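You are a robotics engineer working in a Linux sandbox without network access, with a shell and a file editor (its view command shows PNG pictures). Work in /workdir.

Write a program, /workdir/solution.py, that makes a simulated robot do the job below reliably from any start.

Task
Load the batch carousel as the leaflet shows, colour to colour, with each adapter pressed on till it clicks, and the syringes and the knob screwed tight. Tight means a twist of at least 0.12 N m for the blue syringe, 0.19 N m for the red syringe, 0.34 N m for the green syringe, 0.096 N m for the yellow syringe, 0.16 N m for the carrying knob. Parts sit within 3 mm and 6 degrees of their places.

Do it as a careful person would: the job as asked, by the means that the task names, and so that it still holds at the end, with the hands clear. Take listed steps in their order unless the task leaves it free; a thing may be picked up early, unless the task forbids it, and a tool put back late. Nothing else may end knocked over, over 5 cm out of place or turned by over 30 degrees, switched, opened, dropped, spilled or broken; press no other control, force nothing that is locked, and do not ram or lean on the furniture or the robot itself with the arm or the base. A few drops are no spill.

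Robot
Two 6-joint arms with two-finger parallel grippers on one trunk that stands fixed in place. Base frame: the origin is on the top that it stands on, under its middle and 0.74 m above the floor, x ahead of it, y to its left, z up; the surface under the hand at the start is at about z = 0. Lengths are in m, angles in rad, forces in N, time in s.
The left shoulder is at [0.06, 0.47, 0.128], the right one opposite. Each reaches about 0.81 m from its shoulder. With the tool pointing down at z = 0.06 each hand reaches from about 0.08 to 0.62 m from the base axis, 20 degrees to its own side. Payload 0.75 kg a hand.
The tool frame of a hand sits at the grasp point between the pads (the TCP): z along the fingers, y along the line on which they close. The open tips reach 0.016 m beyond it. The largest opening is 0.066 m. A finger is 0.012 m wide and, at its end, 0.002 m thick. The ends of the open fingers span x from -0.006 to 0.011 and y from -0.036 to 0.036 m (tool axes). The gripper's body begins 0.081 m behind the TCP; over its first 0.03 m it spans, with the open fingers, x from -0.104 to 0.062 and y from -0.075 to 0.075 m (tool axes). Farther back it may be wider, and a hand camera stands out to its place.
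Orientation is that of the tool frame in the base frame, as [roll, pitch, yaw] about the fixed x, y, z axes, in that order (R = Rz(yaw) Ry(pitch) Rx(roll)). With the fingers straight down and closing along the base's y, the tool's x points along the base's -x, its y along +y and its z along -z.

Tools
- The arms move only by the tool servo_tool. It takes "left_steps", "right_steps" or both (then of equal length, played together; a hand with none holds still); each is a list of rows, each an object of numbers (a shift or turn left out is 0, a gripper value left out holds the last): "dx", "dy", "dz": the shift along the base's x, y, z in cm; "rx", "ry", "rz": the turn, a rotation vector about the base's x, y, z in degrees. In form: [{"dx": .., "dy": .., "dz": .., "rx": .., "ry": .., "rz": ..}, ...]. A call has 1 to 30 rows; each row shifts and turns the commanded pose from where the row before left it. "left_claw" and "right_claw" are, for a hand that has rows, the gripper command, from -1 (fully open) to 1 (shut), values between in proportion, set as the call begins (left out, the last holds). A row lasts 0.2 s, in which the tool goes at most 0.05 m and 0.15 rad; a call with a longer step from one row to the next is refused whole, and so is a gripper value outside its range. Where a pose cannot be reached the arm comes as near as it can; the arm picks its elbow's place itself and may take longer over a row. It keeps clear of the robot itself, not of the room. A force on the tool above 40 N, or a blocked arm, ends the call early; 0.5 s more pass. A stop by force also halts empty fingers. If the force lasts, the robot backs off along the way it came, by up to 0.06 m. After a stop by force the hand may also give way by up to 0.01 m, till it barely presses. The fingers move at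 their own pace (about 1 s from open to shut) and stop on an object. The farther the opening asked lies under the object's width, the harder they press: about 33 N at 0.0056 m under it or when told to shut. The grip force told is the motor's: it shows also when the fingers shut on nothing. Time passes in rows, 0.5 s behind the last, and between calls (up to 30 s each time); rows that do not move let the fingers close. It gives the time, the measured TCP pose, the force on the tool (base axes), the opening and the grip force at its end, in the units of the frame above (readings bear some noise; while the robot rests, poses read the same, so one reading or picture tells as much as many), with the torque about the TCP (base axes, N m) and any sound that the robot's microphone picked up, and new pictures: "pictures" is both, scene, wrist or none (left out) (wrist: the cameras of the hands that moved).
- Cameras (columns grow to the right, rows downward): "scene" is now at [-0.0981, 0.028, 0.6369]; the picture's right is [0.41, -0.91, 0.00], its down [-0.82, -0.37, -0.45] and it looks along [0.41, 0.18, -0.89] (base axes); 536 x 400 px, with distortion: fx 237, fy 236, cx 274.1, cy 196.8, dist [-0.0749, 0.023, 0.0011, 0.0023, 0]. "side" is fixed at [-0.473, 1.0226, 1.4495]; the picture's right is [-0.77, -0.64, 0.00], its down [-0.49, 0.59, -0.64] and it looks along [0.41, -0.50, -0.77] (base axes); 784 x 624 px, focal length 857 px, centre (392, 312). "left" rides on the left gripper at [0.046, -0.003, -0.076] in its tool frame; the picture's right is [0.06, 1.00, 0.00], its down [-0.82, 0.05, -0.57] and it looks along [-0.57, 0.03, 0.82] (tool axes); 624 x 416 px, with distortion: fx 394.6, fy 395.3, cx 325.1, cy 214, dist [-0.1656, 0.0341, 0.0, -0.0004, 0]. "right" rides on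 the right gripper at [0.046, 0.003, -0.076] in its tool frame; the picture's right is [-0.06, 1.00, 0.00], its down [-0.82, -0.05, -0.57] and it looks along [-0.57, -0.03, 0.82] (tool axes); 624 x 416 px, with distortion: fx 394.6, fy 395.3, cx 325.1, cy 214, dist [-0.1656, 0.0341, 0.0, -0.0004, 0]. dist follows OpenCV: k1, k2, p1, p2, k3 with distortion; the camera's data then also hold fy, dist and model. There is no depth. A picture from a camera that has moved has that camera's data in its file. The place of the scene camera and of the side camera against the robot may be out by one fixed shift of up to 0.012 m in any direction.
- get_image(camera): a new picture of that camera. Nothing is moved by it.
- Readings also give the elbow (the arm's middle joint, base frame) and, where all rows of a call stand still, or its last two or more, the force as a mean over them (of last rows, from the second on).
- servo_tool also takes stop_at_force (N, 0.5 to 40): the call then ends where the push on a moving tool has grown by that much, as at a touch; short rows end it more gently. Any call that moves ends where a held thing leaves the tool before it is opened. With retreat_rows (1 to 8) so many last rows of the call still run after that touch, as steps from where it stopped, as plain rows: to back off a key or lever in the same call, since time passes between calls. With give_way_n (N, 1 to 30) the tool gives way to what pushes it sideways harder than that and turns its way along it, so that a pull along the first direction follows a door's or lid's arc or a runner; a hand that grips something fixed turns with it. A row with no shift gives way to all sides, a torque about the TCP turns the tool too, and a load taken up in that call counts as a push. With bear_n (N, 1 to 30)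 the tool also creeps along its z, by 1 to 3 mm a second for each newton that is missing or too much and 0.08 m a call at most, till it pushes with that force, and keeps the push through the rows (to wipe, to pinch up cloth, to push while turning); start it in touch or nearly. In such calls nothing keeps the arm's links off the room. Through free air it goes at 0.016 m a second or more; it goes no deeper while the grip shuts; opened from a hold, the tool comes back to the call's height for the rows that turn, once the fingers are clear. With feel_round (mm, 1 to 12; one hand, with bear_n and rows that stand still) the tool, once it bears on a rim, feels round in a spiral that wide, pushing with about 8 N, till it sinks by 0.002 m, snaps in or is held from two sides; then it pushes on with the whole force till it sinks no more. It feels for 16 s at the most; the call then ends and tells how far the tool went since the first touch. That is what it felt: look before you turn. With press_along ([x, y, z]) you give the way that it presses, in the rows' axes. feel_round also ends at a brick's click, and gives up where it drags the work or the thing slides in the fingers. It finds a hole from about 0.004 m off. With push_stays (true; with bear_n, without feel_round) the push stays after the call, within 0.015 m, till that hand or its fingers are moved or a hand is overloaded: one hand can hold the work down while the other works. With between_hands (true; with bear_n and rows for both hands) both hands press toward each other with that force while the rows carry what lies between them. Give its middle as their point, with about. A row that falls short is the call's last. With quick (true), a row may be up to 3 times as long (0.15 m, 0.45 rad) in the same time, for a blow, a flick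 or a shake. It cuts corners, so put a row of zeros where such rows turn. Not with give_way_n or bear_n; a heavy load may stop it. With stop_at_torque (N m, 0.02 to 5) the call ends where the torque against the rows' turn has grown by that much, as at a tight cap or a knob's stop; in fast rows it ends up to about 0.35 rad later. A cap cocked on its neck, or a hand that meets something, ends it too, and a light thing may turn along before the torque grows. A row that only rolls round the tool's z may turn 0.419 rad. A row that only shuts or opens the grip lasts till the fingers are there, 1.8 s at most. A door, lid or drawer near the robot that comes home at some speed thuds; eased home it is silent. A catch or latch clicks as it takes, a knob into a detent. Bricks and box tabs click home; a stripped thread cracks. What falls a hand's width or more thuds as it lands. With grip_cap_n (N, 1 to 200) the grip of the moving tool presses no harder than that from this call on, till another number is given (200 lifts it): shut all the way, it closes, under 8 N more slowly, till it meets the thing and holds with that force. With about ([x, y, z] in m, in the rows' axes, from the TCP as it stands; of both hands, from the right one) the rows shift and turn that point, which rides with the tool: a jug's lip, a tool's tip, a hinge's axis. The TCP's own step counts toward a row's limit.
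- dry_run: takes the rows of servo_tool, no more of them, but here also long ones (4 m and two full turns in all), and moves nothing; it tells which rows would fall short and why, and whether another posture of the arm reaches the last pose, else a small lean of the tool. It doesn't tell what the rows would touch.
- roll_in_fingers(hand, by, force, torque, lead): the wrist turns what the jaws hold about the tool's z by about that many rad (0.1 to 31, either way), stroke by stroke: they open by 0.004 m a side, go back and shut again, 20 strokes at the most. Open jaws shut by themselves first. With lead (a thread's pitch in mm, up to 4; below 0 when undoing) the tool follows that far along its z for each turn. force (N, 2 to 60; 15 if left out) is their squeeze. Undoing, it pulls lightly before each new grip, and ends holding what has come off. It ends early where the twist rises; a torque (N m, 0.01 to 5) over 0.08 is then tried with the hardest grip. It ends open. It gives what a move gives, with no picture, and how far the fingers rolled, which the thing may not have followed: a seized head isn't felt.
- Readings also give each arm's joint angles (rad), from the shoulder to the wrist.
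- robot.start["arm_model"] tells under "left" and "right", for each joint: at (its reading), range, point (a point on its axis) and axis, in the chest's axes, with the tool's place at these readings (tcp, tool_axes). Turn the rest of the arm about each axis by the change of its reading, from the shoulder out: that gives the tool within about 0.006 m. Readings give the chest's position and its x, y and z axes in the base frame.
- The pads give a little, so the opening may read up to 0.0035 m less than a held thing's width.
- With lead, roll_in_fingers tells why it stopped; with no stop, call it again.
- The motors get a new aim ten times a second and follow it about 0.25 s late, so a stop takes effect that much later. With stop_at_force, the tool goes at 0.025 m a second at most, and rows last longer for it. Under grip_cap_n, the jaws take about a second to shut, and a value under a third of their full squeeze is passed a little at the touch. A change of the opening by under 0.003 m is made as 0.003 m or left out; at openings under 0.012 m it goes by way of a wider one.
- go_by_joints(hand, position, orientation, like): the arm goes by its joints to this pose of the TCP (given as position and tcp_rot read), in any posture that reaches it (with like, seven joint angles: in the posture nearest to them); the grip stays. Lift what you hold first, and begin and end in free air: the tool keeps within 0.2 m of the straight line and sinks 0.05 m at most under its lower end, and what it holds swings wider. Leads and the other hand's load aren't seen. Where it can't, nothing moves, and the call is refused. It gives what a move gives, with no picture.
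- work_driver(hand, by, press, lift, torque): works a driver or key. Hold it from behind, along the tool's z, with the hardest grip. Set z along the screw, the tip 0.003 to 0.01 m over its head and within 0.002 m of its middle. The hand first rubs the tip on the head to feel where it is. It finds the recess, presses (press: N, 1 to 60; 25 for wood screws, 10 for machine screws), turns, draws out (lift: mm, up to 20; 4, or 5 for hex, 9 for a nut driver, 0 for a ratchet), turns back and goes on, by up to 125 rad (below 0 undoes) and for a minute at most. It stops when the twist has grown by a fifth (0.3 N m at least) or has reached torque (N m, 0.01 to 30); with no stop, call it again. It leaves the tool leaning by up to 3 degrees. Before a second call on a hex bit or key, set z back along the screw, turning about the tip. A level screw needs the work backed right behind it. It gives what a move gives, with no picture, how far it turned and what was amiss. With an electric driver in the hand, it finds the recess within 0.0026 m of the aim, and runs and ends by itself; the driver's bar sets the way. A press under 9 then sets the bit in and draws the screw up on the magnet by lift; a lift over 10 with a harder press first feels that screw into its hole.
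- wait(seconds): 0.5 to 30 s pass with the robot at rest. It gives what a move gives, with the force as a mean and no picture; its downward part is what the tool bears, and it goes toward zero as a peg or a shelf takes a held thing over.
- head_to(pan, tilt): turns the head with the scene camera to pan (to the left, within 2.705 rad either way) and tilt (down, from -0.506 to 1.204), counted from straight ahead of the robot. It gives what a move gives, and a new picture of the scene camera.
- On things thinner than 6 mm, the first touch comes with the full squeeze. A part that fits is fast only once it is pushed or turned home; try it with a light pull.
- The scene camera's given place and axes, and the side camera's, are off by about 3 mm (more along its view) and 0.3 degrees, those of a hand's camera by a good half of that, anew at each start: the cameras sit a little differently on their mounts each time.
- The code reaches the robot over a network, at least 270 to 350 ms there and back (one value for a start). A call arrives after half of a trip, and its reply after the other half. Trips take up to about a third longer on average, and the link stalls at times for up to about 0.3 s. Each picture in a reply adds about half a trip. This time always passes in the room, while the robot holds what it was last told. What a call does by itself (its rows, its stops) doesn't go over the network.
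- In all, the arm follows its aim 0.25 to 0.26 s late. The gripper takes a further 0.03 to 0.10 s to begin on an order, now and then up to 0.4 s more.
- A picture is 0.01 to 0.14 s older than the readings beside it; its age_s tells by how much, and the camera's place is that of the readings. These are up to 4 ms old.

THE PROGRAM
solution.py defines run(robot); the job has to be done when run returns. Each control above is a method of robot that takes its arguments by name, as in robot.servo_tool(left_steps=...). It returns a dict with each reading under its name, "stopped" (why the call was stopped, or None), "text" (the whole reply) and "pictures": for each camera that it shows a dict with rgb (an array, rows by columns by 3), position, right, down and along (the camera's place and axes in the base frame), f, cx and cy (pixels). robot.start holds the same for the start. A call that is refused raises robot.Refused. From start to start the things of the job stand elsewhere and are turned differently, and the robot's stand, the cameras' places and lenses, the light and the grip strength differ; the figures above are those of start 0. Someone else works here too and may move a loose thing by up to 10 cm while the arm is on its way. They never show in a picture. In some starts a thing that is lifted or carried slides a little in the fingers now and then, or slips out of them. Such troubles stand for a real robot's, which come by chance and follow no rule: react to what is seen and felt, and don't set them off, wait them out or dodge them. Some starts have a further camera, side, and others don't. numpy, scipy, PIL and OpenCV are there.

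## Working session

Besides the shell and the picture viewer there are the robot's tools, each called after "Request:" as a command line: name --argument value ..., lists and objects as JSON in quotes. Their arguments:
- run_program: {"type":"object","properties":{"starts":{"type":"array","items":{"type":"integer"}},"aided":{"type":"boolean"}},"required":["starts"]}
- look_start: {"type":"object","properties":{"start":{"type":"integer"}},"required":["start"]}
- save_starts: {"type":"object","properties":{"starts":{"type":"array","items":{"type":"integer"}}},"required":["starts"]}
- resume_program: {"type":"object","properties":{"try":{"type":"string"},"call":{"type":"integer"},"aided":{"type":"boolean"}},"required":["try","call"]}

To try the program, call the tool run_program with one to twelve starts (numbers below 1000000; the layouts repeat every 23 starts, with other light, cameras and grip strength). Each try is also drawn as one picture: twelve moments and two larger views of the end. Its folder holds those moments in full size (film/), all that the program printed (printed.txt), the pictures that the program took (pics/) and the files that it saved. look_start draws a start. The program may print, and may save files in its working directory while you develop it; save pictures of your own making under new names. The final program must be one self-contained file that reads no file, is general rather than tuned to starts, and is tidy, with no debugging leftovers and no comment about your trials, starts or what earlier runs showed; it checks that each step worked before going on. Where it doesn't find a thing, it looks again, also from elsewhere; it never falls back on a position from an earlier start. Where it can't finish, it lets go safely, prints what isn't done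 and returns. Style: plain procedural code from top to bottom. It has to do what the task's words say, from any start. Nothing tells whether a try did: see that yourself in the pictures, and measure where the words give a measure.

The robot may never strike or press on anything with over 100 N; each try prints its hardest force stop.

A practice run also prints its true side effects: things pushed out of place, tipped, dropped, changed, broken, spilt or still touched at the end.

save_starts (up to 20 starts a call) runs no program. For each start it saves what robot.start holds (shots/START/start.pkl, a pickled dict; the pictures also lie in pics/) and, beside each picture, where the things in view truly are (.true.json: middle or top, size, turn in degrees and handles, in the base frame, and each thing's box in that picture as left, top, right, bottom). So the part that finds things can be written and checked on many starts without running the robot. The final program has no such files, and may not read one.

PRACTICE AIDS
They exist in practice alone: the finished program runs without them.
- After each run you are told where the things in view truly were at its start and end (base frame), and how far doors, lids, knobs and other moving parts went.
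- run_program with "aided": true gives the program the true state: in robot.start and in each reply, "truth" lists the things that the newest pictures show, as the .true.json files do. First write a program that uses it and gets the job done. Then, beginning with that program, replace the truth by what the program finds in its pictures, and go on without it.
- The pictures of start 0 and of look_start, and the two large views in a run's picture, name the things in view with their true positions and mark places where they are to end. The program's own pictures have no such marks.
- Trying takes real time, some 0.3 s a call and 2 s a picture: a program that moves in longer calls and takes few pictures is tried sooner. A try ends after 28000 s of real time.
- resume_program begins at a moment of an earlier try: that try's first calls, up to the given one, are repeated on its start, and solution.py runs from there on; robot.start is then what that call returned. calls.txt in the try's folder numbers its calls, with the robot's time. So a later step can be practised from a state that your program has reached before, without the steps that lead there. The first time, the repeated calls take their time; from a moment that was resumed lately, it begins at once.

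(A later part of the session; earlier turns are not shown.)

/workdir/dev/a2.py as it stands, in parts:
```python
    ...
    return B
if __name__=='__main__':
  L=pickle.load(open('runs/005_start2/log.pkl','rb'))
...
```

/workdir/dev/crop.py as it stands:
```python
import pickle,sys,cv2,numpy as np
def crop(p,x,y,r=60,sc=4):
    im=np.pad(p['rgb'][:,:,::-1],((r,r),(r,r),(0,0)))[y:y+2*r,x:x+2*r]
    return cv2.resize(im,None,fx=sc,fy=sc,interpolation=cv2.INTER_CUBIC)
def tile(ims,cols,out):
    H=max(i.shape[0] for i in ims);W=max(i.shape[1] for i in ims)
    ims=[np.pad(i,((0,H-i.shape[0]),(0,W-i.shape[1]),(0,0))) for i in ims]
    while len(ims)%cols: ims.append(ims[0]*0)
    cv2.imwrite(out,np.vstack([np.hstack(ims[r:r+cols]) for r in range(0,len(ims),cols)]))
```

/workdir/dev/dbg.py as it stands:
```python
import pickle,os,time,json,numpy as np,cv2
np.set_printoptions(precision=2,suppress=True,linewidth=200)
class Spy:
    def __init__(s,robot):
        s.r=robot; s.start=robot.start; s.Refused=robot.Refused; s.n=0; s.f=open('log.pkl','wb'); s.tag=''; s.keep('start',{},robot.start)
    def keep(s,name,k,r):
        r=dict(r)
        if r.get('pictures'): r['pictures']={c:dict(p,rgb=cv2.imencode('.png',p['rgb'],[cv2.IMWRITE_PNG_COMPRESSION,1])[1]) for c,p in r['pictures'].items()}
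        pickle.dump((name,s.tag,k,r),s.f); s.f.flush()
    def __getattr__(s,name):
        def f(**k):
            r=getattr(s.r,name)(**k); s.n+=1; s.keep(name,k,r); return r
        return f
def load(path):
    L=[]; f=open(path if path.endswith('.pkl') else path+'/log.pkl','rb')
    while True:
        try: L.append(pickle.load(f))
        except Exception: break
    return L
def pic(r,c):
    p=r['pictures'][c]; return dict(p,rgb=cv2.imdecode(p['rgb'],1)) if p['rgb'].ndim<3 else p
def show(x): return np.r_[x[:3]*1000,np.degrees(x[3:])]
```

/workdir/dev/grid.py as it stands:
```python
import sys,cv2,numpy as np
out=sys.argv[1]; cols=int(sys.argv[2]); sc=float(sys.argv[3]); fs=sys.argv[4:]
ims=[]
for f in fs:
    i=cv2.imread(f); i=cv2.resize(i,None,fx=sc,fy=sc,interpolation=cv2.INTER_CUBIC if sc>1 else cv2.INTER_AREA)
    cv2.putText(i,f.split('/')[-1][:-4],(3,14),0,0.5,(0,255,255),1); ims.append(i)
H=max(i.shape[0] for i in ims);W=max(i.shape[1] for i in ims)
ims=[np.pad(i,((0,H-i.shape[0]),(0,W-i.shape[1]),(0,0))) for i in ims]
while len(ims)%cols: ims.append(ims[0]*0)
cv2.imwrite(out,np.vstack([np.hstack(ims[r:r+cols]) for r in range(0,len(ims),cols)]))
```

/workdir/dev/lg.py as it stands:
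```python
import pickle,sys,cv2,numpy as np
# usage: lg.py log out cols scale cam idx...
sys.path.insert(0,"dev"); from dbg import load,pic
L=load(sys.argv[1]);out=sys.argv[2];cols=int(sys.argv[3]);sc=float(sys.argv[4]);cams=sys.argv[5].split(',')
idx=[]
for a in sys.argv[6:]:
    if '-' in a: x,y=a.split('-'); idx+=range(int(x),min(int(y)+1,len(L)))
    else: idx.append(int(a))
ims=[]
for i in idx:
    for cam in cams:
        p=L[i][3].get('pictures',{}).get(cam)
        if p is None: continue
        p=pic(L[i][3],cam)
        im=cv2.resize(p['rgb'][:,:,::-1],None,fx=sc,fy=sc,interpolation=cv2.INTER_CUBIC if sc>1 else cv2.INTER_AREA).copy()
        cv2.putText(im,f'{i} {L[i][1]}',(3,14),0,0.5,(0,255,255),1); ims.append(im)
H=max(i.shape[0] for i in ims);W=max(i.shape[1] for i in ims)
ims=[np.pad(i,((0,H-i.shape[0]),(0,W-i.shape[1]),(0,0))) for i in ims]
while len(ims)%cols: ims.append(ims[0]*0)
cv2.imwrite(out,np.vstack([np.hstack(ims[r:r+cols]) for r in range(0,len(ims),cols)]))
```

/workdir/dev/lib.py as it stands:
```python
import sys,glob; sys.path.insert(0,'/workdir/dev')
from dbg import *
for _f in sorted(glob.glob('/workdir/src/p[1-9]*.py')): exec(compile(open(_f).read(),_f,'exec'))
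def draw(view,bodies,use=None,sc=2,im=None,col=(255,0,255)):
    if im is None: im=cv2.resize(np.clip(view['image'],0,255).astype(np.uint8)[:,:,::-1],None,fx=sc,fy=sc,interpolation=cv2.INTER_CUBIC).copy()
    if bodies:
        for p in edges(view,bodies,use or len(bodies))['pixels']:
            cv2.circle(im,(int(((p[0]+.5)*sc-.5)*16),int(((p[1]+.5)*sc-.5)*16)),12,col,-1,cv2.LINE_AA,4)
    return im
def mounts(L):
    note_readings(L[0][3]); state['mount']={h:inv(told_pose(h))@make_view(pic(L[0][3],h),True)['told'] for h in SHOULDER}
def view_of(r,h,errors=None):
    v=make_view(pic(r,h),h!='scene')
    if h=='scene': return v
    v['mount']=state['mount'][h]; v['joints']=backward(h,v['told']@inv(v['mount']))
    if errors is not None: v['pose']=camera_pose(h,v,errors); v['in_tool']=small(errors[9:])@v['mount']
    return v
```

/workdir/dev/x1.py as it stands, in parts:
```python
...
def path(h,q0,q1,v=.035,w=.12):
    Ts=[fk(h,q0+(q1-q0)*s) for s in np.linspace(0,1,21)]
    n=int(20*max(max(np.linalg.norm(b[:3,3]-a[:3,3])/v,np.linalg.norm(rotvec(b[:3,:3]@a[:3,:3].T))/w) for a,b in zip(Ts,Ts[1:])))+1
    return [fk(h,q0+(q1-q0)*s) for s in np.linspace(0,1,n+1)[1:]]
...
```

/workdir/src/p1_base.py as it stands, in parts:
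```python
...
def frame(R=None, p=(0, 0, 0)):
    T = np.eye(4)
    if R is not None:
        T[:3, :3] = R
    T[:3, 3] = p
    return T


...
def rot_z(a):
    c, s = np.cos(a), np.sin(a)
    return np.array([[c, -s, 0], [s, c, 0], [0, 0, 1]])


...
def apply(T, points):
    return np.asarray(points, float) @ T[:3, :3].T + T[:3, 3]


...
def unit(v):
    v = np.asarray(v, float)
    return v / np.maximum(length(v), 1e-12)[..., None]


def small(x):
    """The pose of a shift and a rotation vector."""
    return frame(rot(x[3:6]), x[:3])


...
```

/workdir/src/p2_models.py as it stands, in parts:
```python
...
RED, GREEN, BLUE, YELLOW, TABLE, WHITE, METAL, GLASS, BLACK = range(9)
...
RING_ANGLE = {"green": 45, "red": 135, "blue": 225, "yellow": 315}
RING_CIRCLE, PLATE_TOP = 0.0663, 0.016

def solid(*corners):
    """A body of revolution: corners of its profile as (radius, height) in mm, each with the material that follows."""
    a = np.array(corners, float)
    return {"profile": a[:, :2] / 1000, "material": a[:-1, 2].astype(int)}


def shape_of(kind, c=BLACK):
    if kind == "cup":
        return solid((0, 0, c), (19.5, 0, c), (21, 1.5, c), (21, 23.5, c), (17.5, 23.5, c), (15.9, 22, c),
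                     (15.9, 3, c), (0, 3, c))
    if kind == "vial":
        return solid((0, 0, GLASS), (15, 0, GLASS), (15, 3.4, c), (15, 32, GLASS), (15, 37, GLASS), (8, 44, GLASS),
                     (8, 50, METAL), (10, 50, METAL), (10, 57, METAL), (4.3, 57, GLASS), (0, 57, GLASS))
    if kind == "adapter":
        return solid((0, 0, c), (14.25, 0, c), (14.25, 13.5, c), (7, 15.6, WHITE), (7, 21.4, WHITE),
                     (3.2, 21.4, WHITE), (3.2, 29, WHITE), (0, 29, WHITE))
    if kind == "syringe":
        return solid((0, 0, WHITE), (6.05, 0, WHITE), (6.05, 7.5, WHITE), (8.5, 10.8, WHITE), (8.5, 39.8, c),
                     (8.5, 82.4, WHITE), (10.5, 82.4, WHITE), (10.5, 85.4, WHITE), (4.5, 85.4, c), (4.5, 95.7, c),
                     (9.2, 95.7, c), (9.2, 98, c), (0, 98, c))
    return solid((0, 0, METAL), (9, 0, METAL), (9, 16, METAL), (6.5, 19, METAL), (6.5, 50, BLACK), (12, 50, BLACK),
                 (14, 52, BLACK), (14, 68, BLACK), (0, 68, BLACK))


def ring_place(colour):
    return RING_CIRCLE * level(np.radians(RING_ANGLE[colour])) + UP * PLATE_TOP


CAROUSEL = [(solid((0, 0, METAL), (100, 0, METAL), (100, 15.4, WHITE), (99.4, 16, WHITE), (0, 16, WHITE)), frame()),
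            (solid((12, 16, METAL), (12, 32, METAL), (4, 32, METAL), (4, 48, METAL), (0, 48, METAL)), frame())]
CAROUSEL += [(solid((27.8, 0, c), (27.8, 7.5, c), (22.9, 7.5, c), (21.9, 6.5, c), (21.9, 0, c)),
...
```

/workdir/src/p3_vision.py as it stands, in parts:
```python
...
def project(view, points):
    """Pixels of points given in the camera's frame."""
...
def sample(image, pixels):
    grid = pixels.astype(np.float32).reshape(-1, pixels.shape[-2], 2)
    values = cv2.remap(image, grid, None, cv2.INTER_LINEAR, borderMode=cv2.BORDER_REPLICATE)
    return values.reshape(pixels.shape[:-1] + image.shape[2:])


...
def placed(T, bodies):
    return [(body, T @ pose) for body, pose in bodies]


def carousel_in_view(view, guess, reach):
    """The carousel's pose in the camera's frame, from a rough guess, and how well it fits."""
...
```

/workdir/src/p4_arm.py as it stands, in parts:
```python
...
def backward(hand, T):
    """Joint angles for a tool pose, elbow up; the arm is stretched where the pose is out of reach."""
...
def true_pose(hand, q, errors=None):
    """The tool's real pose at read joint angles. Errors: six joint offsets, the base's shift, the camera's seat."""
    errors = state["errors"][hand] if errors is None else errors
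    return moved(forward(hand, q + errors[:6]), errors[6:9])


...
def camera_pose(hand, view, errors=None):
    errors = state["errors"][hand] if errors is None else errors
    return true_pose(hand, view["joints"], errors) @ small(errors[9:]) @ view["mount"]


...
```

Request:
run_program --starts '[17]' --aided true

```text
start 17: the program ran to its end; ended at 216 s after 109 calls; force stops 0; side effects: none; picture: runs/008_start17/film.png
truly, at the start (base frame, m): batch carousel middle [0.362, 0.224, 0.024], turned -1.0 degrees; blue vial cup middle [0.302, 0.377, 0.012], turned 177.0 degrees; blue vial middle [0.208, 0.292, 0.029], turned -136.0 degrees; red vial cup middle [0.311, 0.444, 0.012], turned -176.0 degrees; red vial middle [0.399, 0.378, 0.029], turned -111.0 degrees; green vial cup middle [0.107, 0.296, 0.012], turned 111.0 degrees; green vial middle [0.367, 0.479, 0.029], turned 105.0 degrees; yellow vial cup middle [0.193, 0.216, 0.012], turned -76.0 degrees; yellow vial middle [0.237, 0.366, 0.029], turned -150.0 degrees; blue vial adapter middle [0.579, -0.101, 0.015], turned 72.0 degrees; blue syringe middle [0.358, 0.036, 0.012], turned 123.0 degrees; red vial adapter middle [0.327, -0.076, 0.015], turned -158.0 degrees; red syringe middle [0.148, -0.041, 0.009], turned -47.0 degrees; green vial adapter middle [0.302, -0.002, 0.015], turned 68.0 degrees; green syringe middle [0.348, -0.033, 0.009], turned -81.0 degrees; yellow vial adapter middle [0.176, 0.098, 0.015], turned 169.0 degrees
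truly, at the end (base frame, m): batch carousel middle [0.362, 0.224, 0.024], turned -1.0 degrees; blue vial cup middle [0.302, 0.377, 0.012], turned 177.0 degrees; blue vial middle [0.208, 0.292, 0.029], turned -136.0 degrees; red vial cup middle [0.311, 0.444, 0.012], turned -176.0 degrees; red vial middle [0.399, 0.378, 0.029], turned -111.0 degrees; green vial cup middle [0.408, 0.27, 0.03], turned 155.0 degrees; green vial middle [0.408, 0.269, 0.052], turned 93.0 degrees; yellow vial cup middle [0.193, 0.216, 0.012], turned -76.0 degrees; yellow vial middle [0.237, 0.366, 0.029], turned -150.0 degrees; blue vial adapter middle [0.579, -0.101, 0.015], turned 72.0 degrees; blue syringe middle [0.358, 0.036, 0.012], turned 123.0 degrees; red vial adapter middle [0.327, -0.076, 0.015], turned -158.0 degrees; red syringe middle [0.148, -0.041, 0.009], turned -47.0 degrees; green vial adapter middle [0.408, 0.269, 0.085], turned 120.0 degrees; green syringe middle [0.348, -0.033, 0.009], turned -81.0 degrees; yellow vial adapter middle [0.176, 0.098, 0.015], turned 169.0 degrees
 force: [-0.97, 0.95, 20.98] | left_ft_torque: [0.18, 0.19, -0.03] | left_width: 0.0277 | left_grasp_force: 32.4 | left_joint angles: [0.503, 0.227, 0.0, 1.744, 0.033, 1.148, -0.066] | left_elbow: [0.1701, 0.4098, 0.4071] | right_position: [0.3, -0.3996, 0.2516] | right_tcp_rot: [-3.138, 0.006, 3.14] | right_contact_force: [0.1, 0.3, -0.4] | right_mean force: [-0.2, 0.07, 0.01] | right_ft_torque: [0.01, 0.0, 0.01] | right_width: 0.0659 | right_grasp_force: 0.1 | right_joint angles: [0.
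bear24 100 err [ 7.34 -4.19  4.41 -1.65 -2.88 -0.75] F [-2.5, 1.2, 28.3] w 0.0276 None
time: 201.0 | left_position: [0.4167, 0.2671, 0.0899] | left_tcp_rot: [-3.113, 0.047, 2.587] | left_contact_force: [-2.5, 1.2, 28.3] | left_mean force: [-0.58, 0.73, 26.85] | left_ft_torque: [0.16, 0.22, -0.05] | left_width: 0.0276 | left_grasp_force: 32.7 | left_joint angles: [0.503, 0.227, 0.0, 1.747, 0.033, 1.124, -0.066] | left_elbow: [0.1701, 0.4098, 0.4071] | right_position: [0.3, -0.3996, 0.2516] | right_tcp_rot: [-3.138, 0.006, 3.14] | right_contact_force: [0.8, -0.7, 0.0] | right_mean force: [0.17, -0.05, -0.15] | right_ft_torque: [0.0, -0.02, 0.0] | right_width: 0.0659 | right_grasp_force: 0.1 | right_joint angles: [
bear30 101 err [10.58 -6.7   1.41 -2.36 -4.2  -0.81] F [-3.2, 2.5, 32.0] w 0.0277 None
time: 204.3 | left_position: [0.42, 0.2647, 0.0868] | left_tcp_rot: [-3.115, 0.073, 2.587] | left_contact_force: [-3.2, 2.5, 32.0] | left_mean force: [-2.55, 1.98, 33.18] | left_ft_torque: [0.23, 0.11, -0.07] | left_width: 0.0277 | left_grasp_force: 32.8 | left_joint angles: [0.504, 0.227, 0.0, 1.758, 0.033, 1.086, -0.068] | left_elbow: [0.17, 0.4089, 0.4069] | right_position: [0.3, -0.3996, 0.2516] | right_tcp_rot: [-3.138, 0.006, 3.14] | right_contact_force: [-0.3, -0.4, -0.9] | right_mean force: [0.0, 0.04, -0.05] | right_ft_torque: [0.01, -0.03, 0.01] | right_width: 0.0659 | right_grasp_force: 0.0 | right_joint angles: [0.
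STATE 102
relax 103 err [ 9.88 -6.31 -1.01 -2.21 -3.95 -0.82] F [-3.9, 2.3, 31.0] w 0.0272 None
   truth green vial adapter [0.408, 0.269, 0.085] 120.0 0
STATE 108
time: 216.2
left_position: [0.3023, 0.3985, 0.2463]
left_tcp_rot: [3.136, -0.014, 3.135]
left_contact_force: [9.1, -2.9, 4.0]
left_ft_torque: [-0.13, -0.28, -0.02]
left_width: 0.0659
left_grasp_force: 0.0
left_joint angles: [0.288, -0.34, 0.0, 1.861, 0.0, 1.637, 0.281]
left_elbow: [0.018, 0.4829, 0.431]
right_position: [0.3, -0.3996, 0.2516]
right_tcp_rot: [-3.138, 0.006, 3.14]
right_contact_force
```

```bash
cd /workdir; grep -v '^time:' runs/008_start17/printed.txt | head -60; python3 dev/lg.py runs/008_start17/log.pkl v/m.png 4 0.75 left 20-108; python3 dev/grid.py v/n.png 3 0.5 runs/008_start17/held_*.png
```

```text
cal 7 [0.34 0.17 0.22 0.06 0.12 0.02] [-0.    0.04 -0.06  1.97 -1.11 -3.22] [ 0.   -0.   -2.49] [-1.15 -1.64 -2.77  0.14 -0.02 -0.01]
STATE 16
locate cup [113.31 299.88  -0.15] 0.72 109
pre 21 err [-0.09  0.3  -0.07 -0.1   0.23  0.02] F [0.6, -7.2, -1.6] w 0.0659 None
locate cup [113.75 299.55  -0.46] 0.7 165
at 27 err [-0.71  0.31 -1.28  0.48  0.08 -0.07] F [1.6, -3.0, -2.7] w 0.0659 None
shut 28 err [-0.71 -0.2  -0.87  0.31  0.04 -0.13] F [0.0, 2.6, -0.1] w 0.0403 None
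held cup [-0.96 -0.14  2.2  -0.41  0.09 -0.  ] 0.95 151 width 0.0403
over 34 err [ 0.48 -0.4  -0.25  0.07 -0.09 -0.07] F [4.0, -2.9, 1.5] w 0.0403 None
STATE 35
down 36 err [-0.71 -0.02  0.45 -0.26 -0.22 -0.16] F [-7.9, 3.1, 1.1] w 0.0403 None
   truth green vial cup [0.409, 0.269, 0.03] 157.0 0
STATE 42
locate vial [372.16 483.73   0.02] 0.43 209
pre 50 err [-0.24  1.62 -0.13 -0.13 -0.04  0.28] F [-1.1, -0.8, -1.9] w 0.0659 None
locate vial [372.13 483.23   0.02] 0.37 242
at 56 err [-0.93  0.89  0.07  0.13  0.29 -0.12] F [4.1, 0.0, 1.1] w 0.0659 None
shut 57 err [-0.34  0.68 -0.12  0.01  0.07 -0.24] F [-2.4, -0.8, 0.1] w 0.0283 None
held vial [ 0.98  1.69 -2.46  0.35  1.94 -0.  ] 0.55 192 width 0.0283
over 65 err [ 1.03  1.36 -0.82  0.    0.02 -0.13] F [-3.2, 2.1, -1.1] w 0.0283 None
STATE 66
down 67 err [ 1.13 -1.31  5.84 -0.32 -0.68  0.01] F [-4.6, 2.0, 11.0] w 0.0283 None
   truth green vial cup [0.41, 0.269, 0.03] 157.0 0
   truth green vial [0.41, 0.269, 0.052] 74.0 0
   truth green vial adapter [0.302, -0.002, 0.015] 68.0 0
STATE 73
locate adapter [311.83   3.58   0.06] 0.97 119
pre 81 err [ 2.45 -0.81  1.5  -0.36 -0.07  0.53] F [7.4, -14.3, 0.8] w 0.0659 None
locate adapter [312.03   3.74   0.03] 1.0 151
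at 84 err [-0.12 -0.48 -0.49 -0.09 -0.01  0.44] F [-1.8, 3.4, -0.5] w 0.0659 None
shut 85 err [-0.41  0.02 -0.9   0.07  0.06  0.33] F [-2.0, 3.7, -1.2] w 0.0276 None
held adapter [-0.15  0.27  0.58  0.12  0.32 -0.  ] 0.92 154 width 0.0276
over 93 err [-0.61 -0.35 -0.22 -0.03  0.07  0.02] F [0.2, 0.3, -0.5] w 0.0276 None
STATE 94
down 95 err [ 1.71 -0.89  5.57 -0.57 -1.06 -0.62] F [-3.4, 3.1, 10.5] w 0.0276 None
STATE 96
bear6 97 err [ 1.81 -0.89  5.67 -0.57 -1.06 -0.62] F [-2.8, 2.8, 9.2] w 0.0276 None
bear12 98 err [ 2.7  -1.4   5.49 -0.72 -1.3  -0.63] F [0.2, 0.9, 16.5] w 0.0277 None
bear18 99 err [ 3.97 -2.03  5.03 -1.05 -1.83 -0.65] F [-0.6, 0.1, 21.0] w 0.0277 None
bear24 100 err [ 7.34 -4.19  4.41 -1.65 -2.88 -0.75] F [-2.5, 1.2, 28.3] w 0.0276 None
bear30 101 err [10.58 -6.7   1.41 -2.36 -4.2  -0.81] F [-3.2, 2.5, 32.0] w 0.0277 None
STATE 102
relax 103 err [ 9.88 -6.31 -1.01 -2.21 -3.95 -0.82] F [-3.9, 2.3, 31.0] w 0.0272 None
   truth green vial adapter [0.408, 0.269, 0.085] 120.0 0
STATE 108
left_position: [0.3023, 0.3985, 0.2463]
left_tcp_rot: [3.136, -0.014, 3.135]
left_contact_force: [9.1, -2.9, 4.0]
left_ft_torque: [-0.13, -0.28, -0.02]
left_width: 0.0659
left_grasp_force: 0.0
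left_joint angles: [0.288, -0.34, 0.0, 1.861, 0.0, 1.637, 0.281]
left_elbow: [0.018, 0.4829, 0.431]
right_position: [0.3, -0.3996, 0.2516]
right_tcp_rot: [-3.138, 0.006, 3.14]
right_contact_force
```

View /workdir/v/m.png

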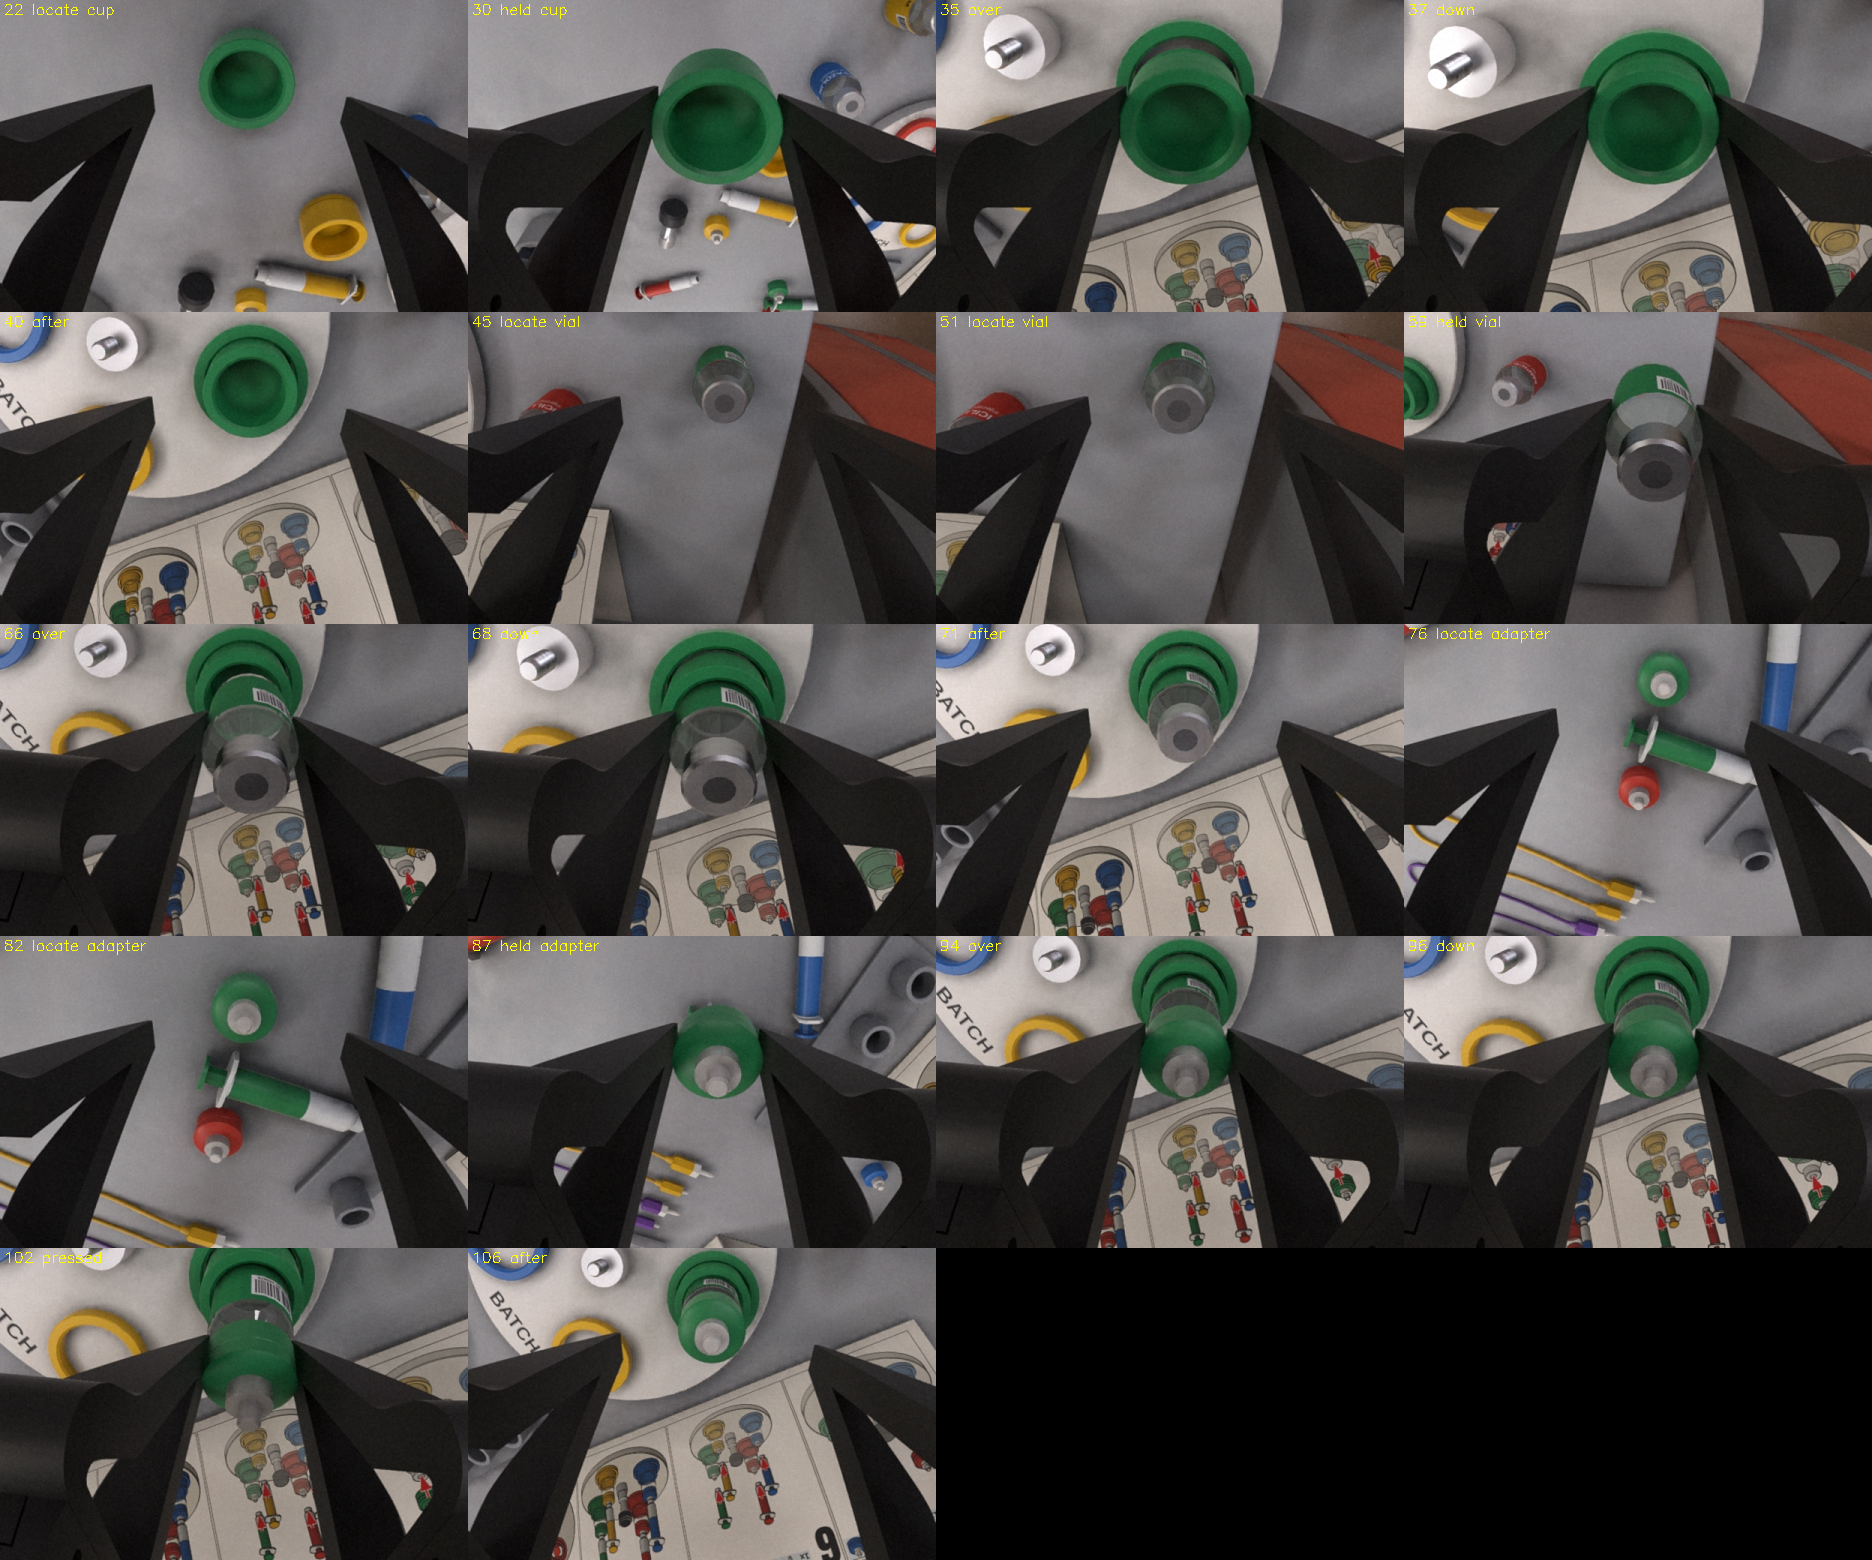

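View /workdir/v/n.png

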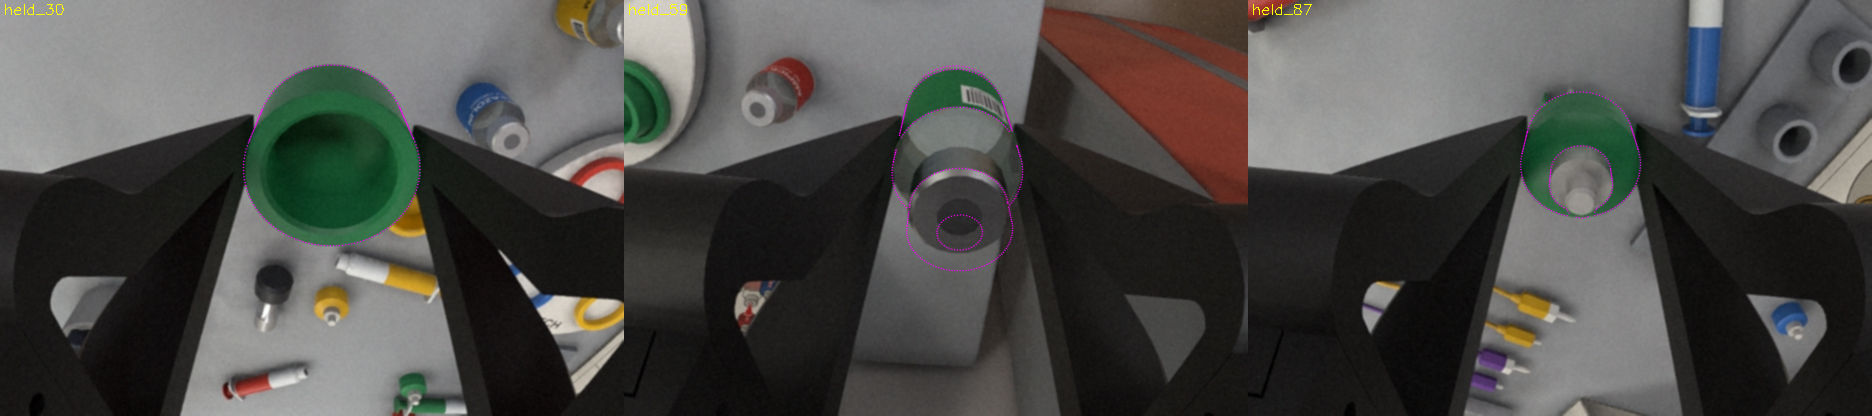

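```bash
cd /workdir; python3 - <<'E'
import sys; sys.path.insert(0,'dev')
from lib import *
L=load('runs/008_start17')
std=set(L[1][3])
for i,(n,t,k,r) in enumerate(L):
    ex=[l for l in r['text'].split('\n') if not l.startswith(('time','left_','right_','chest','head','taken'))]
    if ex and i: print(i,n,t,ex,set(r)-std)
print(L[98][3]['text'][-500:])
for i in (42,73,108): print([t for t in L[i][3]['truth'] if 'green v' in t['name']])
E
sed -n 1,20p runs/008_start17/calls.txt | cut -c1-150
```

```text
1 servo_tool  ["right joints allow a turn about the tool's z of: [2.618, -3.316]"] set()
2 servo_tool  ["left joints allow a turn about the tool's z of: [2.967, -2.967]"] {"left joints allow a turn about the tool's z of"}
3 servo_tool  ["left joints allow a turn about the tool's z of: [2.967, -2.967]"] {"left joints allow a turn about the tool's z of"}
5 servo_tool cal ["left joints allow a turn about the tool's z of: [2.967, -2.967]"] {"left joints allow a turn about the tool's z of"}
7 servo_tool cal ["left joints allow a turn about the tool's z of: [4.189, -1.745]"] {"left joints allow a turn about the tool's z of"}
9 servo_tool cal ["left joints allow a turn about the tool's z of: [4.887, -1.047]"] {"left joints allow a turn about the tool's z of"}
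11 servo_tool cal ["left joints allow a turn about the tool's z of: [2.967, -2.967]"] {"left joints allow a turn about the tool's z of"}
13 servo_tool cal ["left joints allow a turn about the tool's z of: [1.047, -5.061]"] {"left joints allow a turn about the tool's z of"}
15 servo_tool cal ["left joints allow a turn about the tool's z of: [1.745, -4.189]"] {"left joints allow a turn about the tool's z of"}
17 servo_tool cal ["left joints allow a turn about the tool's z of: [2.967, -2.967]"] {"left joints allow a turn about the tool's z of"}
18 servo_tool cal ["left joints allow a turn about the tool's z of: [2.967, -3.142]"] {"left joints allow a turn about the tool's z of"}
20 servo_tool locate cup ["left joints allow a turn about the tool's z of: [2.967, -3.142]"] {"left joints allow a turn about the tool's z of"}
21 servo_tool locate cup ["left joints allow a turn about the tool's z of: [2.967, -3.142]"] {"left joints allow a turn about the tool's z of"}
23 servo_tool locate cup ["left joints allow a turn about the tool's z of: [2.967, -3.142]"] {"left joints allow a turn about the tool's z of"}
24 servo_tool locate cup ["left joints allow a turn about the tool's z of: [2.967, -3.142]"] {"left joints allow a turn about the tool's z of"}
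25 servo_tool locate cup ["left joints allow a turn about the tool's z of: [2.967, -3.142]"] {"left joints allow a turn about the tool's z of"}
26 servo_tool locate cup ["left joints allow a turn about the tool's z of: [2.967, -3.142]"] {"left joints allow a turn about the tool's z of"}
27 servo_tool locate cup ["left joints allow a turn about the tool's z of: [2.967, -3.142]"] {"left joints allow a turn about the tool's z of"}
28 servo_tool locate cup ["left joints allow a turn about the tool's z of: [2.967, -3.142]"] {'left_mean force', 'right_mean force', "left joints allow a turn about the tool's z of"}
29 servo_tool locate cup ["left joints allow a turn about the tool's z of: [2.967, -3.142]"] {"left joints allow a turn about the tool's z of"}
31 servo_tool held cup ["left joints allow a turn about the tool's z of: [2.967, -2.967]"] {"left joints allow a turn about the tool's z of"}
32 servo_tool held cup ["left joints allow a turn about the tool's z of: [2.967, -3.142]"] {"left joints allow a turn about the tool's z of"}
33 servo_tool held cup ["left joints allow a turn about the tool's z of: [2.967, -2.967]"] {"left joints allow a turn about the tool's z of"}
34 servo_tool held cup ["left joints allow a turn about the tool's z of: [2.967, -2.967]"] {"left joints allow a turn about the tool's z of"}
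36 servo_tool over ["left joints allow a turn about the tool's z of: [2.967, -3.142]"] {"left joints allow a turn about the tool's z of"}
38 servo_tool down ["left joints allow a turn about the tool's z of: [2.967, -3.142]"] {'left_mean force', 'right_mean force', "left joints allow a turn about the tool's z of"}
39 servo_tool down ["left joints allow a turn about the tool's z of: [2.967, -2.967]"] {"left joints allow a turn about the tool's z of"}
41 servo_tool after ["left joints allow a turn about the tool's z of: [2.967, -2.967]"] {"left joints allow a turn about the tool's z of"}
43 servo_tool after ["left joints allow a turn about the tool's z of: [2.967, -2.967]"] {"left joints allow a turn about the tool's z of"}
44 servo_tool after ["left joints allow a turn about the tool's z of: [2.967, -2.967]"] {"left joints allow a turn about the tool's z of"}
46 servo_tool locate vial ["left joints allow a turn about the tool's z of: [2.967, -3.142]"] {"left joints allow a turn about the tool's z of"}
47 servo_tool locate vial ["left joints allow a turn about the tool's z of: [2.967, -3.142]"] {"left joints allow a turn about the tool's z of"}
48 servo_tool locate vial ["left joints allow a turn about the tool's z of: [2.967, -3.142]"] {"left joints allow a turn about the tool's z of"}
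49 servo_tool locate vial ["left joints allow a turn about the tool's z of: [2.967, -3.142]"] {"left joints allow a turn about the tool's z of"}
50 servo_tool locate vial ["left joints allow a turn about the tool's z of: [2.967, -3.142]"] {"left joints allow a turn about the tool's z of"}
52 servo_tool locate vial ["left joints allow a turn about the tool's z of: [2.967, -3.142]"] {"left joints allow a turn about the tool's z of"}
53 servo_tool locate vial ["left joints allow a turn about the tool's z of: [2.967, -3.142]"] {"left joints allow a turn about the tool's z of"}
54 servo_tool locate vial ["left joints allow a turn about the tool's z of: [2.967, -3.142]"] {"left joints allow a turn about the tool's z of"}
55 servo_tool locate vial ["left joints allow a turn about the tool's z of: [2.967, -3.142]"] {"left joints allow a turn about the tool's z of"}
56 servo_tool locate vial ["left joints allow a turn about the tool's z of: [2.967, -3.142]"] {"left joints allow a turn about the tool's z of"}
57 servo_tool locate vial ["left joints allow a turn about the tool's z of: [2.967, -3.142]"] {'left_mean force', 'right_mean force', "left joints allow a turn about the tool's z of"}
58 servo_tool locate vial ["left joints allow a turn about the tool's z of: [2.967, -2.967]"] {"left joints allow a turn about the tool's z of"}
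60 servo_tool held vial ["left joints allow a turn about the tool's z of: [2.967, -2.967]"] {"left joints allow a turn about the tool's z of"}
61 servo_tool held vial ["left joints allow a turn about the tool's z of: [2.967, -2.967]"] {"left joints allow a turn about the tool's z of"}
62 servo_tool held vial ["left joints allow a turn about the tool's z of: [2.967, -2.967]"] {"left joints allow a turn about the tool's z of"}
63 servo_tool held vial ["left joints allow a turn about the tool's z of: [2.967, -2.967]"] {"left joints allow a turn about the tool's z of"}
64 servo_tool held vial ["left joints allow a turn about the tool's z of: [2.967, -2.967]"] {"left joints allow a turn about the tool's z of"}
65 servo_tool held vial ["left joints allow a turn about the tool's z of: [2.967, -2.967]"] {"left joints allow a turn about the tool's z of"}
67 servo_tool over ["left joints allow a turn about the tool's z of: [2.967, -2.967]"] {"left joints allow a turn about the tool's z of"}
69 servo_tool down ["left joints allow a turn about the tool's z of: [2.967, -2.967]"] {'left_mean force', 'right_mean force', "left joints allow a turn about the tool's z of"}
70 servo_tool down ["left joints allow a turn about the tool's z of: [2.967, -2.967]"] {"left joints allow a turn about the tool's z of"}
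72 servo_tool after ["left joints allow a turn about the tool's z of: [2.967, -2.967]"] {"left joints allow a turn about the tool's z of"}
74 servo_tool after ["left joints allow a turn about the tool's z of: [2.967, -2.967]"] {"left joints allow a turn about the tool's z of"}
75 servo_tool after ["left joints allow a turn about the tool's z of: [2.967, -2.967]"] {"left joints allow a turn about the tool's z of"}
77 servo_tool locate adapter ["left joints allow a turn about the tool's z of: [2.967, -3.142]"] {"left joints allow a turn about the tool's z of"}
78 servo_tool locate adapter ["left joints allow a turn about the tool's z of: [2.967, -3.142]"] {"left joints allow a turn about the tool's z of"}
79 servo_tool locate adapter ["left joints allow a turn about the tool's z of: [2.967, -3.142]"] {"left joints allow a turn about the tool's z of"}
80 servo_tool locate adapter ["left joints allow a turn about the tool's z of: [2.967, -3.142]"] {"left joints allow a turn about the tool's z of"}
81 servo_tool locate adapter ["left joints allow a turn about the tool's z of: [2.967, -3.142]"] {"left joints allow a turn about the tool's z of"}
83 servo_tool locate adapter ["left joints allow a turn about the tool's z of: [2.967, -3.142]"] {"left joints allow a turn about the tool's z of"}
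84 servo_tool locate adapter ["left joints allow a turn about the tool's z of: [2.967, -3.142]"] {"left joints allow a turn about the tool's z of"}
85 servo_tool locate adapter ["left joints allow a turn about the tool's z of: [2.967, -3.142]"] {'left_mean force', 'right_mean force', "left joints allow a turn about the tool's z of"}
86 servo_tool locate adapter ["left joints allow a turn about the tool's z of: [2.967, -3.142]"] {"left joints allow a turn about the tool's z of"}
88 servo_tool held adapter ["left joints allow a turn about the tool's z of: [2.967, -2.967]"] {"left joints allow a turn about the tool's z of"}
89 servo_tool held adapter ["left joints allow a turn about the tool's z of: [2.967, -2.967]"] {"left joints allow a turn about the tool's z of"}
90 servo_tool held adapter ["left joints allow a turn about the tool's z of: [2.967, -2.967]"] {"left joints allow a turn about the tool's z of"}
91 servo_tool held adapter ["left joints allow a turn about the tool's z of: [2.967, -2.967]"] {"left joints allow a turn about the tool's z of"}
92 servo_tool held adapter ["left joints allow a turn about the tool's z of: [2.967, -2.967]"] {"left joints allow a turn about the tool's z of"}
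93 servo_tool held adapter ["left joints allow a turn about the tool's z of: [2.967, -2.967]"] {"left joints allow a turn about the tool's z of"}
95 servo_tool over ["left joints allow a turn about the tool's z of: [2.967, -2.967]", 'heard: snap'] {'heard', "left joints allow a turn about the tool's z of"}
97 servo_tool down ["left joints allow a turn about the tool's z of: [2.967, -2.967]"] {'left_mean force', 'right_mean force', "left joints allow a turn about the tool's z of"}
98 servo_tool down ["left joints allow a turn about the tool's z of: [2.967, -2.967]"] {'left_mean force', 'right_mean force', "left joints allow a turn about the tool's z of"}
99 servo_tool down ["left joints allow a turn about the tool's z of: [2.967, -2.967]"] {'left_mean force', 'right_mean force', "left joints allow a turn about the tool's z of"}
100 servo_tool down ["left joints allow a turn about the tool's z of: [2.967, -2.967]"] {'left_mean force', 'right_mean force', "left joints allow a turn about the tool's z of"}
101 servo_tool down ["left joints allow a turn about the tool's z of: [2.967, -2.967]"] {'left_mean force', 'right_mean force', "left joints allow a turn about the tool's z of"}
103 servo_tool pressed ["left joints allow a turn about the tool's z of: [2.967, -2.967]"] {'left_mean force', 'right_mean force', "left joints allow a turn about the tool's z of"}
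104 servo_tool pressed ["left joints allow a turn about the tool's z of: [2.967, -2.967]"] {'left_mean force', 'right_mean force', "left joints allow a turn about the tool's z of"}
105 servo_tool pressed ["left joints allow a turn about the tool's z of: [2.967, -2.967]"] {"left joints allow a turn about the tool's z of"}
107 servo_tool after ["left joints allow a turn about the tool's z of: [2.967, -2.967]"] {"left joints allow a turn about the tool's z of"}
ot: [-3.138, 0.006, 3.14]
right_contact_force: [0.2, -0.7, -0.5]
right_mean force: [0.17, -0.04, 0.08]
right_ft_torque: [0.01, -0.02, 0.01]
right_width: 0.0659
right_grasp_force: 0.0
right_joint angles: [0.288, -0.36, 0.0, 1.859, -0.005, 1.639, 0.29]
right_elbow: [0.012, -0.4839, 0.43]
left joints allow a turn about the tool's z of: [2.967, -2.967]
chest position: [0.0001, 0.0002, 0.1281]
chest axes: [[1.0, 0.0, 0.0002], [0.0, 1.0, 0.0001], [-0.0002, -0.0001, 1.0]]
head pan, tilt: [0.504, 1.025]
[{'name': 'green vial cup', 'centre': [0.409, 0.269, 0.03], 'size': [0.042, 0.042, 0.024], 'yaw': 157.0, 'tilt': 0, 'foot_top_z': [0.018, 0.042]}, {'name': 'green vial', 'centre': [0.367, 0.479, 0.029], 'size': [0.03, 0.03, 0.057], 'yaw': 105.0, 'tilt': 0, 'foot_top_z': [0.0, 0.057]}, {'name': 'green vial adapter', 'centre': [0.302, -0.002, 0.015], 'size': [0.029, 0.029, 0.029], 'yaw': 68.0, 'tilt': 0, 'foot_top_z': [0.0, 0.029]}]
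[{'name': 'green vial cup', 'centre': [0.41, 0.269, 0.03], 'size': [0.042, 0.042, 0.024], 'yaw': 157.0, 'tilt': 0, 'foot_top_z': [0.018, 0.042]}, {'name': 'green vial', 'centre': [0.41, 0.269, 0.052], 'size': [0.03, 0.03, 0.057], 'yaw': 74.0, 'tilt': 0, 'foot_top_z': [0.023, 0.08]}, {'name': 'green vial adapter', 'centre': [0.302, -0.002, 0.015], 'size': [0.029, 0.029, 0.029], 'yaw': 68.0, 'tilt': 0, 'foot_top_z': [0.0, 0.029]}]
[{'name': 'green vial cup', 'centre': [0.408, 0.27, 0.03], 'size': [0.042, 0.042, 0.024], 'yaw': 155.0, 'tilt': 0, 'foot_top_z': [0.018, 0.042]}, {'name': 'green vial', 'centre': [0.408, 0.269, 0.052], 'size': [0.03, 0.03, 0.057], 'yaw': 93.0, 'tilt': 0, 'foot_top_z': [0.023, 0.08]}, {'name': 'green vial adapter', 'centre': [0.408, 0.269, 0.085], 'size': [0.029, 0.029, 0.029], 'yaw': 120.0, 'tilt': 0, 'foot_top_z': [0.071, 0.1]}]
1 2.7 s servo_tool
2 6.0 s servo_tool
3 8.3 s servo_tool
4 8.7 s get_image
5 11.7 s servo_tool
6 12.1 s get_image
7 16.7 s servo_tool
8 17.1 s get_image
9 20.7 s servo_tool
10 21.2 s get_image
11 25.8 s servo_tool
12 26.2 s get_image
13 30.9 s servo_tool
14 31.2 s get_image
15 34.9 s servo_tool
16 35.3 s get_image
17 39.2 s servo_tool
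18 42.0 s servo_tool
19 42.4 s get_image
20 45.0 s servo_tool
```

```bash
cd /workdir; python3 - <<'E'
s=open('src/p2_models.py').read()
s=s.replace("0.0663, 0.016","0.0663, 0.018").replace("solid((0, 0, METAL), (100, 0, METAL), (100, 15.4, WHITE), (99.4, 16, WHITE), (0, 16, WHITE))","solid((0, 2, METAL), (100, 2, METAL), (100, 17.4, WHITE), (99.4, 18, WHITE), (0, 18, WHITE))")
s=s.replace("solid((12, 16, METAL), (12, 32, METAL), (4, 32, METAL), (4, 48, METAL), (0, 48, METAL))","solid((12, 18, METAL), (12, 34, METAL), (4, 34, METAL), (4, 48, METAL), (0, 48, METAL))")
s=s.replace("(21, 23.5, c), (17.5, 23.5, c), (15.9, 22, c),\n                     (15.9, 3, c), (0, 3, c))","(21, 24, c), (17.5, 24, c), (15.9, 22.4, c),\n                     (15.9, 5, c), (0, 5, c))")
open('src/p2_models.py','w').write(s)
E
cat > dev/a12.py <<'E'
import sys; sys.path.insert(0,'dev')
from e1 import *
from crop import tile
L=load('runs/008_start17'); mounts(L); h='left'; state['errors']={h:np.zeros(15)}
c=L[0][3]['truth'][0]; C=frame(rot_z(np.radians(c['yaw'])),c['centre'][:2]+[0]); D=[]
for i in range(4,17,2):
    v=view_of(L[i][3],h,np.zeros(15)); T,q=carousel_in_view(v,inv(v['pose'])@C,60); D.append((v,T))
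sig=np.r_[1e-6,.008,.008,.05,.05,.05,1e-6,1e-6,.003,[.002]*3,[.003]*3,.02,.02,1e-6,1e-6,1e-6,.05]
def res(x,pr=True):
    y=x*sig; R=np.array([six(v['mount']@inv(camera_pose(h,v,y[:15]))@C@small(y[15:])@inv(T)@inv(v['mount'])) for v,T in D])
    return np.r_[(R/([.0004]*3+[.002]*3)).ravel(),x] if pr else R
s=least_squares(res,np.zeros(21)); y=s.x*sig; E=y[:15]; C=C@small(y[15:])
print('cal',show(np.sqrt((res(s.x,False)**2).mean(0))),np.degrees(y[:6]),y[6:9]*1000,show(y[9:15]))
def rect(v,T,r=(-22,22),z=(-4,70),sc=8):
    """picture resampled on the plane through the body's axis that faces the camera"""
    eye=inv(T)[:3,3]; u=unit(np.cross(UP,eye))
    a,b=np.meshgrid(np.arange(r[0],r[1],1/sc),np.arange(z[1],z[0],-1/sc))
    im=np.clip(sample(v['image'],project(v,apply(T,(a[...,None]*u+b[...,None]*UP)/1000))),0,255).astype(np.uint8)[:,:,::-1].copy()
    for zz in range(0,z[1],10): cv2.line(im,(0,int((z[1]-zz)*sc)),(12,int((z[1]-zz)*sc)),(0,255,255)); cv2.putText(im,str(zz),(12,int((z[1]-zz)*sc)+4),0,.4,(0,255,255))
    for rr in range(-20,21,5): cv2.line(im,(int((rr-r[0])*sc),0),(int((rr-r[0])*sc),8),(0,255,255))
    return im
def cut(v,bodies,P,r=60,sc=4):
    im=draw(v,bodies,None,sc); c=project(v,P[None])[0].astype(int)
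    return np.pad(im,((r*sc,r*sc),(r*sc,r*sc),(0,0)))[c[1]*sc:(c[1]+2*r)*sc,c[0]*sc:(c[0]+2*r)*sc]
if __name__=='__main__':
  ims=[]
  post=[(solid((12, 18, GLASS), (12, 34, METAL), (4, 34, GLASS), (4, 48, METAL), (0, 48, METAL)),frame())]
  for i in (6,12,37,68):
    v=view_of(L[i][3],h,E); T=inv(v['pose'])@C; ims.append(cut(v,placed(T,post+CAROUSEL[:1]+CAROUSEL[2:]),apply(T,[0,0,.03])))
  for i,p in ((45,[.3722,.4835,0]),(51,[.3722,.4835,0]),(71,apply(C,ring_place('green'))+UP*.005),(59,None)):
    v=view_of(L[i][3],h,E); b=shape_of('vial',GREEN)
    if p is None: T=inv(v['in_tool'])@inv(true_pose(h,view_of(L[57+2][3],h)['joints']*0+backward(h,frame(Rotation.from_euler('xyz',L[57][3]['left_tcp_rot']).as_matrix(),L[57][3]['left_position'])),E))@frame(None,[.3722,.4835,0])
    else: T=inv(v['pose'])@frame(None,p)
    ims.append(cut(v,[(b,T)],apply(T,[0,0,.04]),120,2))
  tile(ims,4,'v/m.png')
E
python3 dev/a12.py
```

```text
cal [5.84 5.42 2.33 0.32 0.12 0.88] [-0.    0.03 -0.07  1.97 -1.09 -3.21] [-0.   -0.   -0.68] [-1.15 -1.64 -2.83  0.14 -0.01 -0.01]
```

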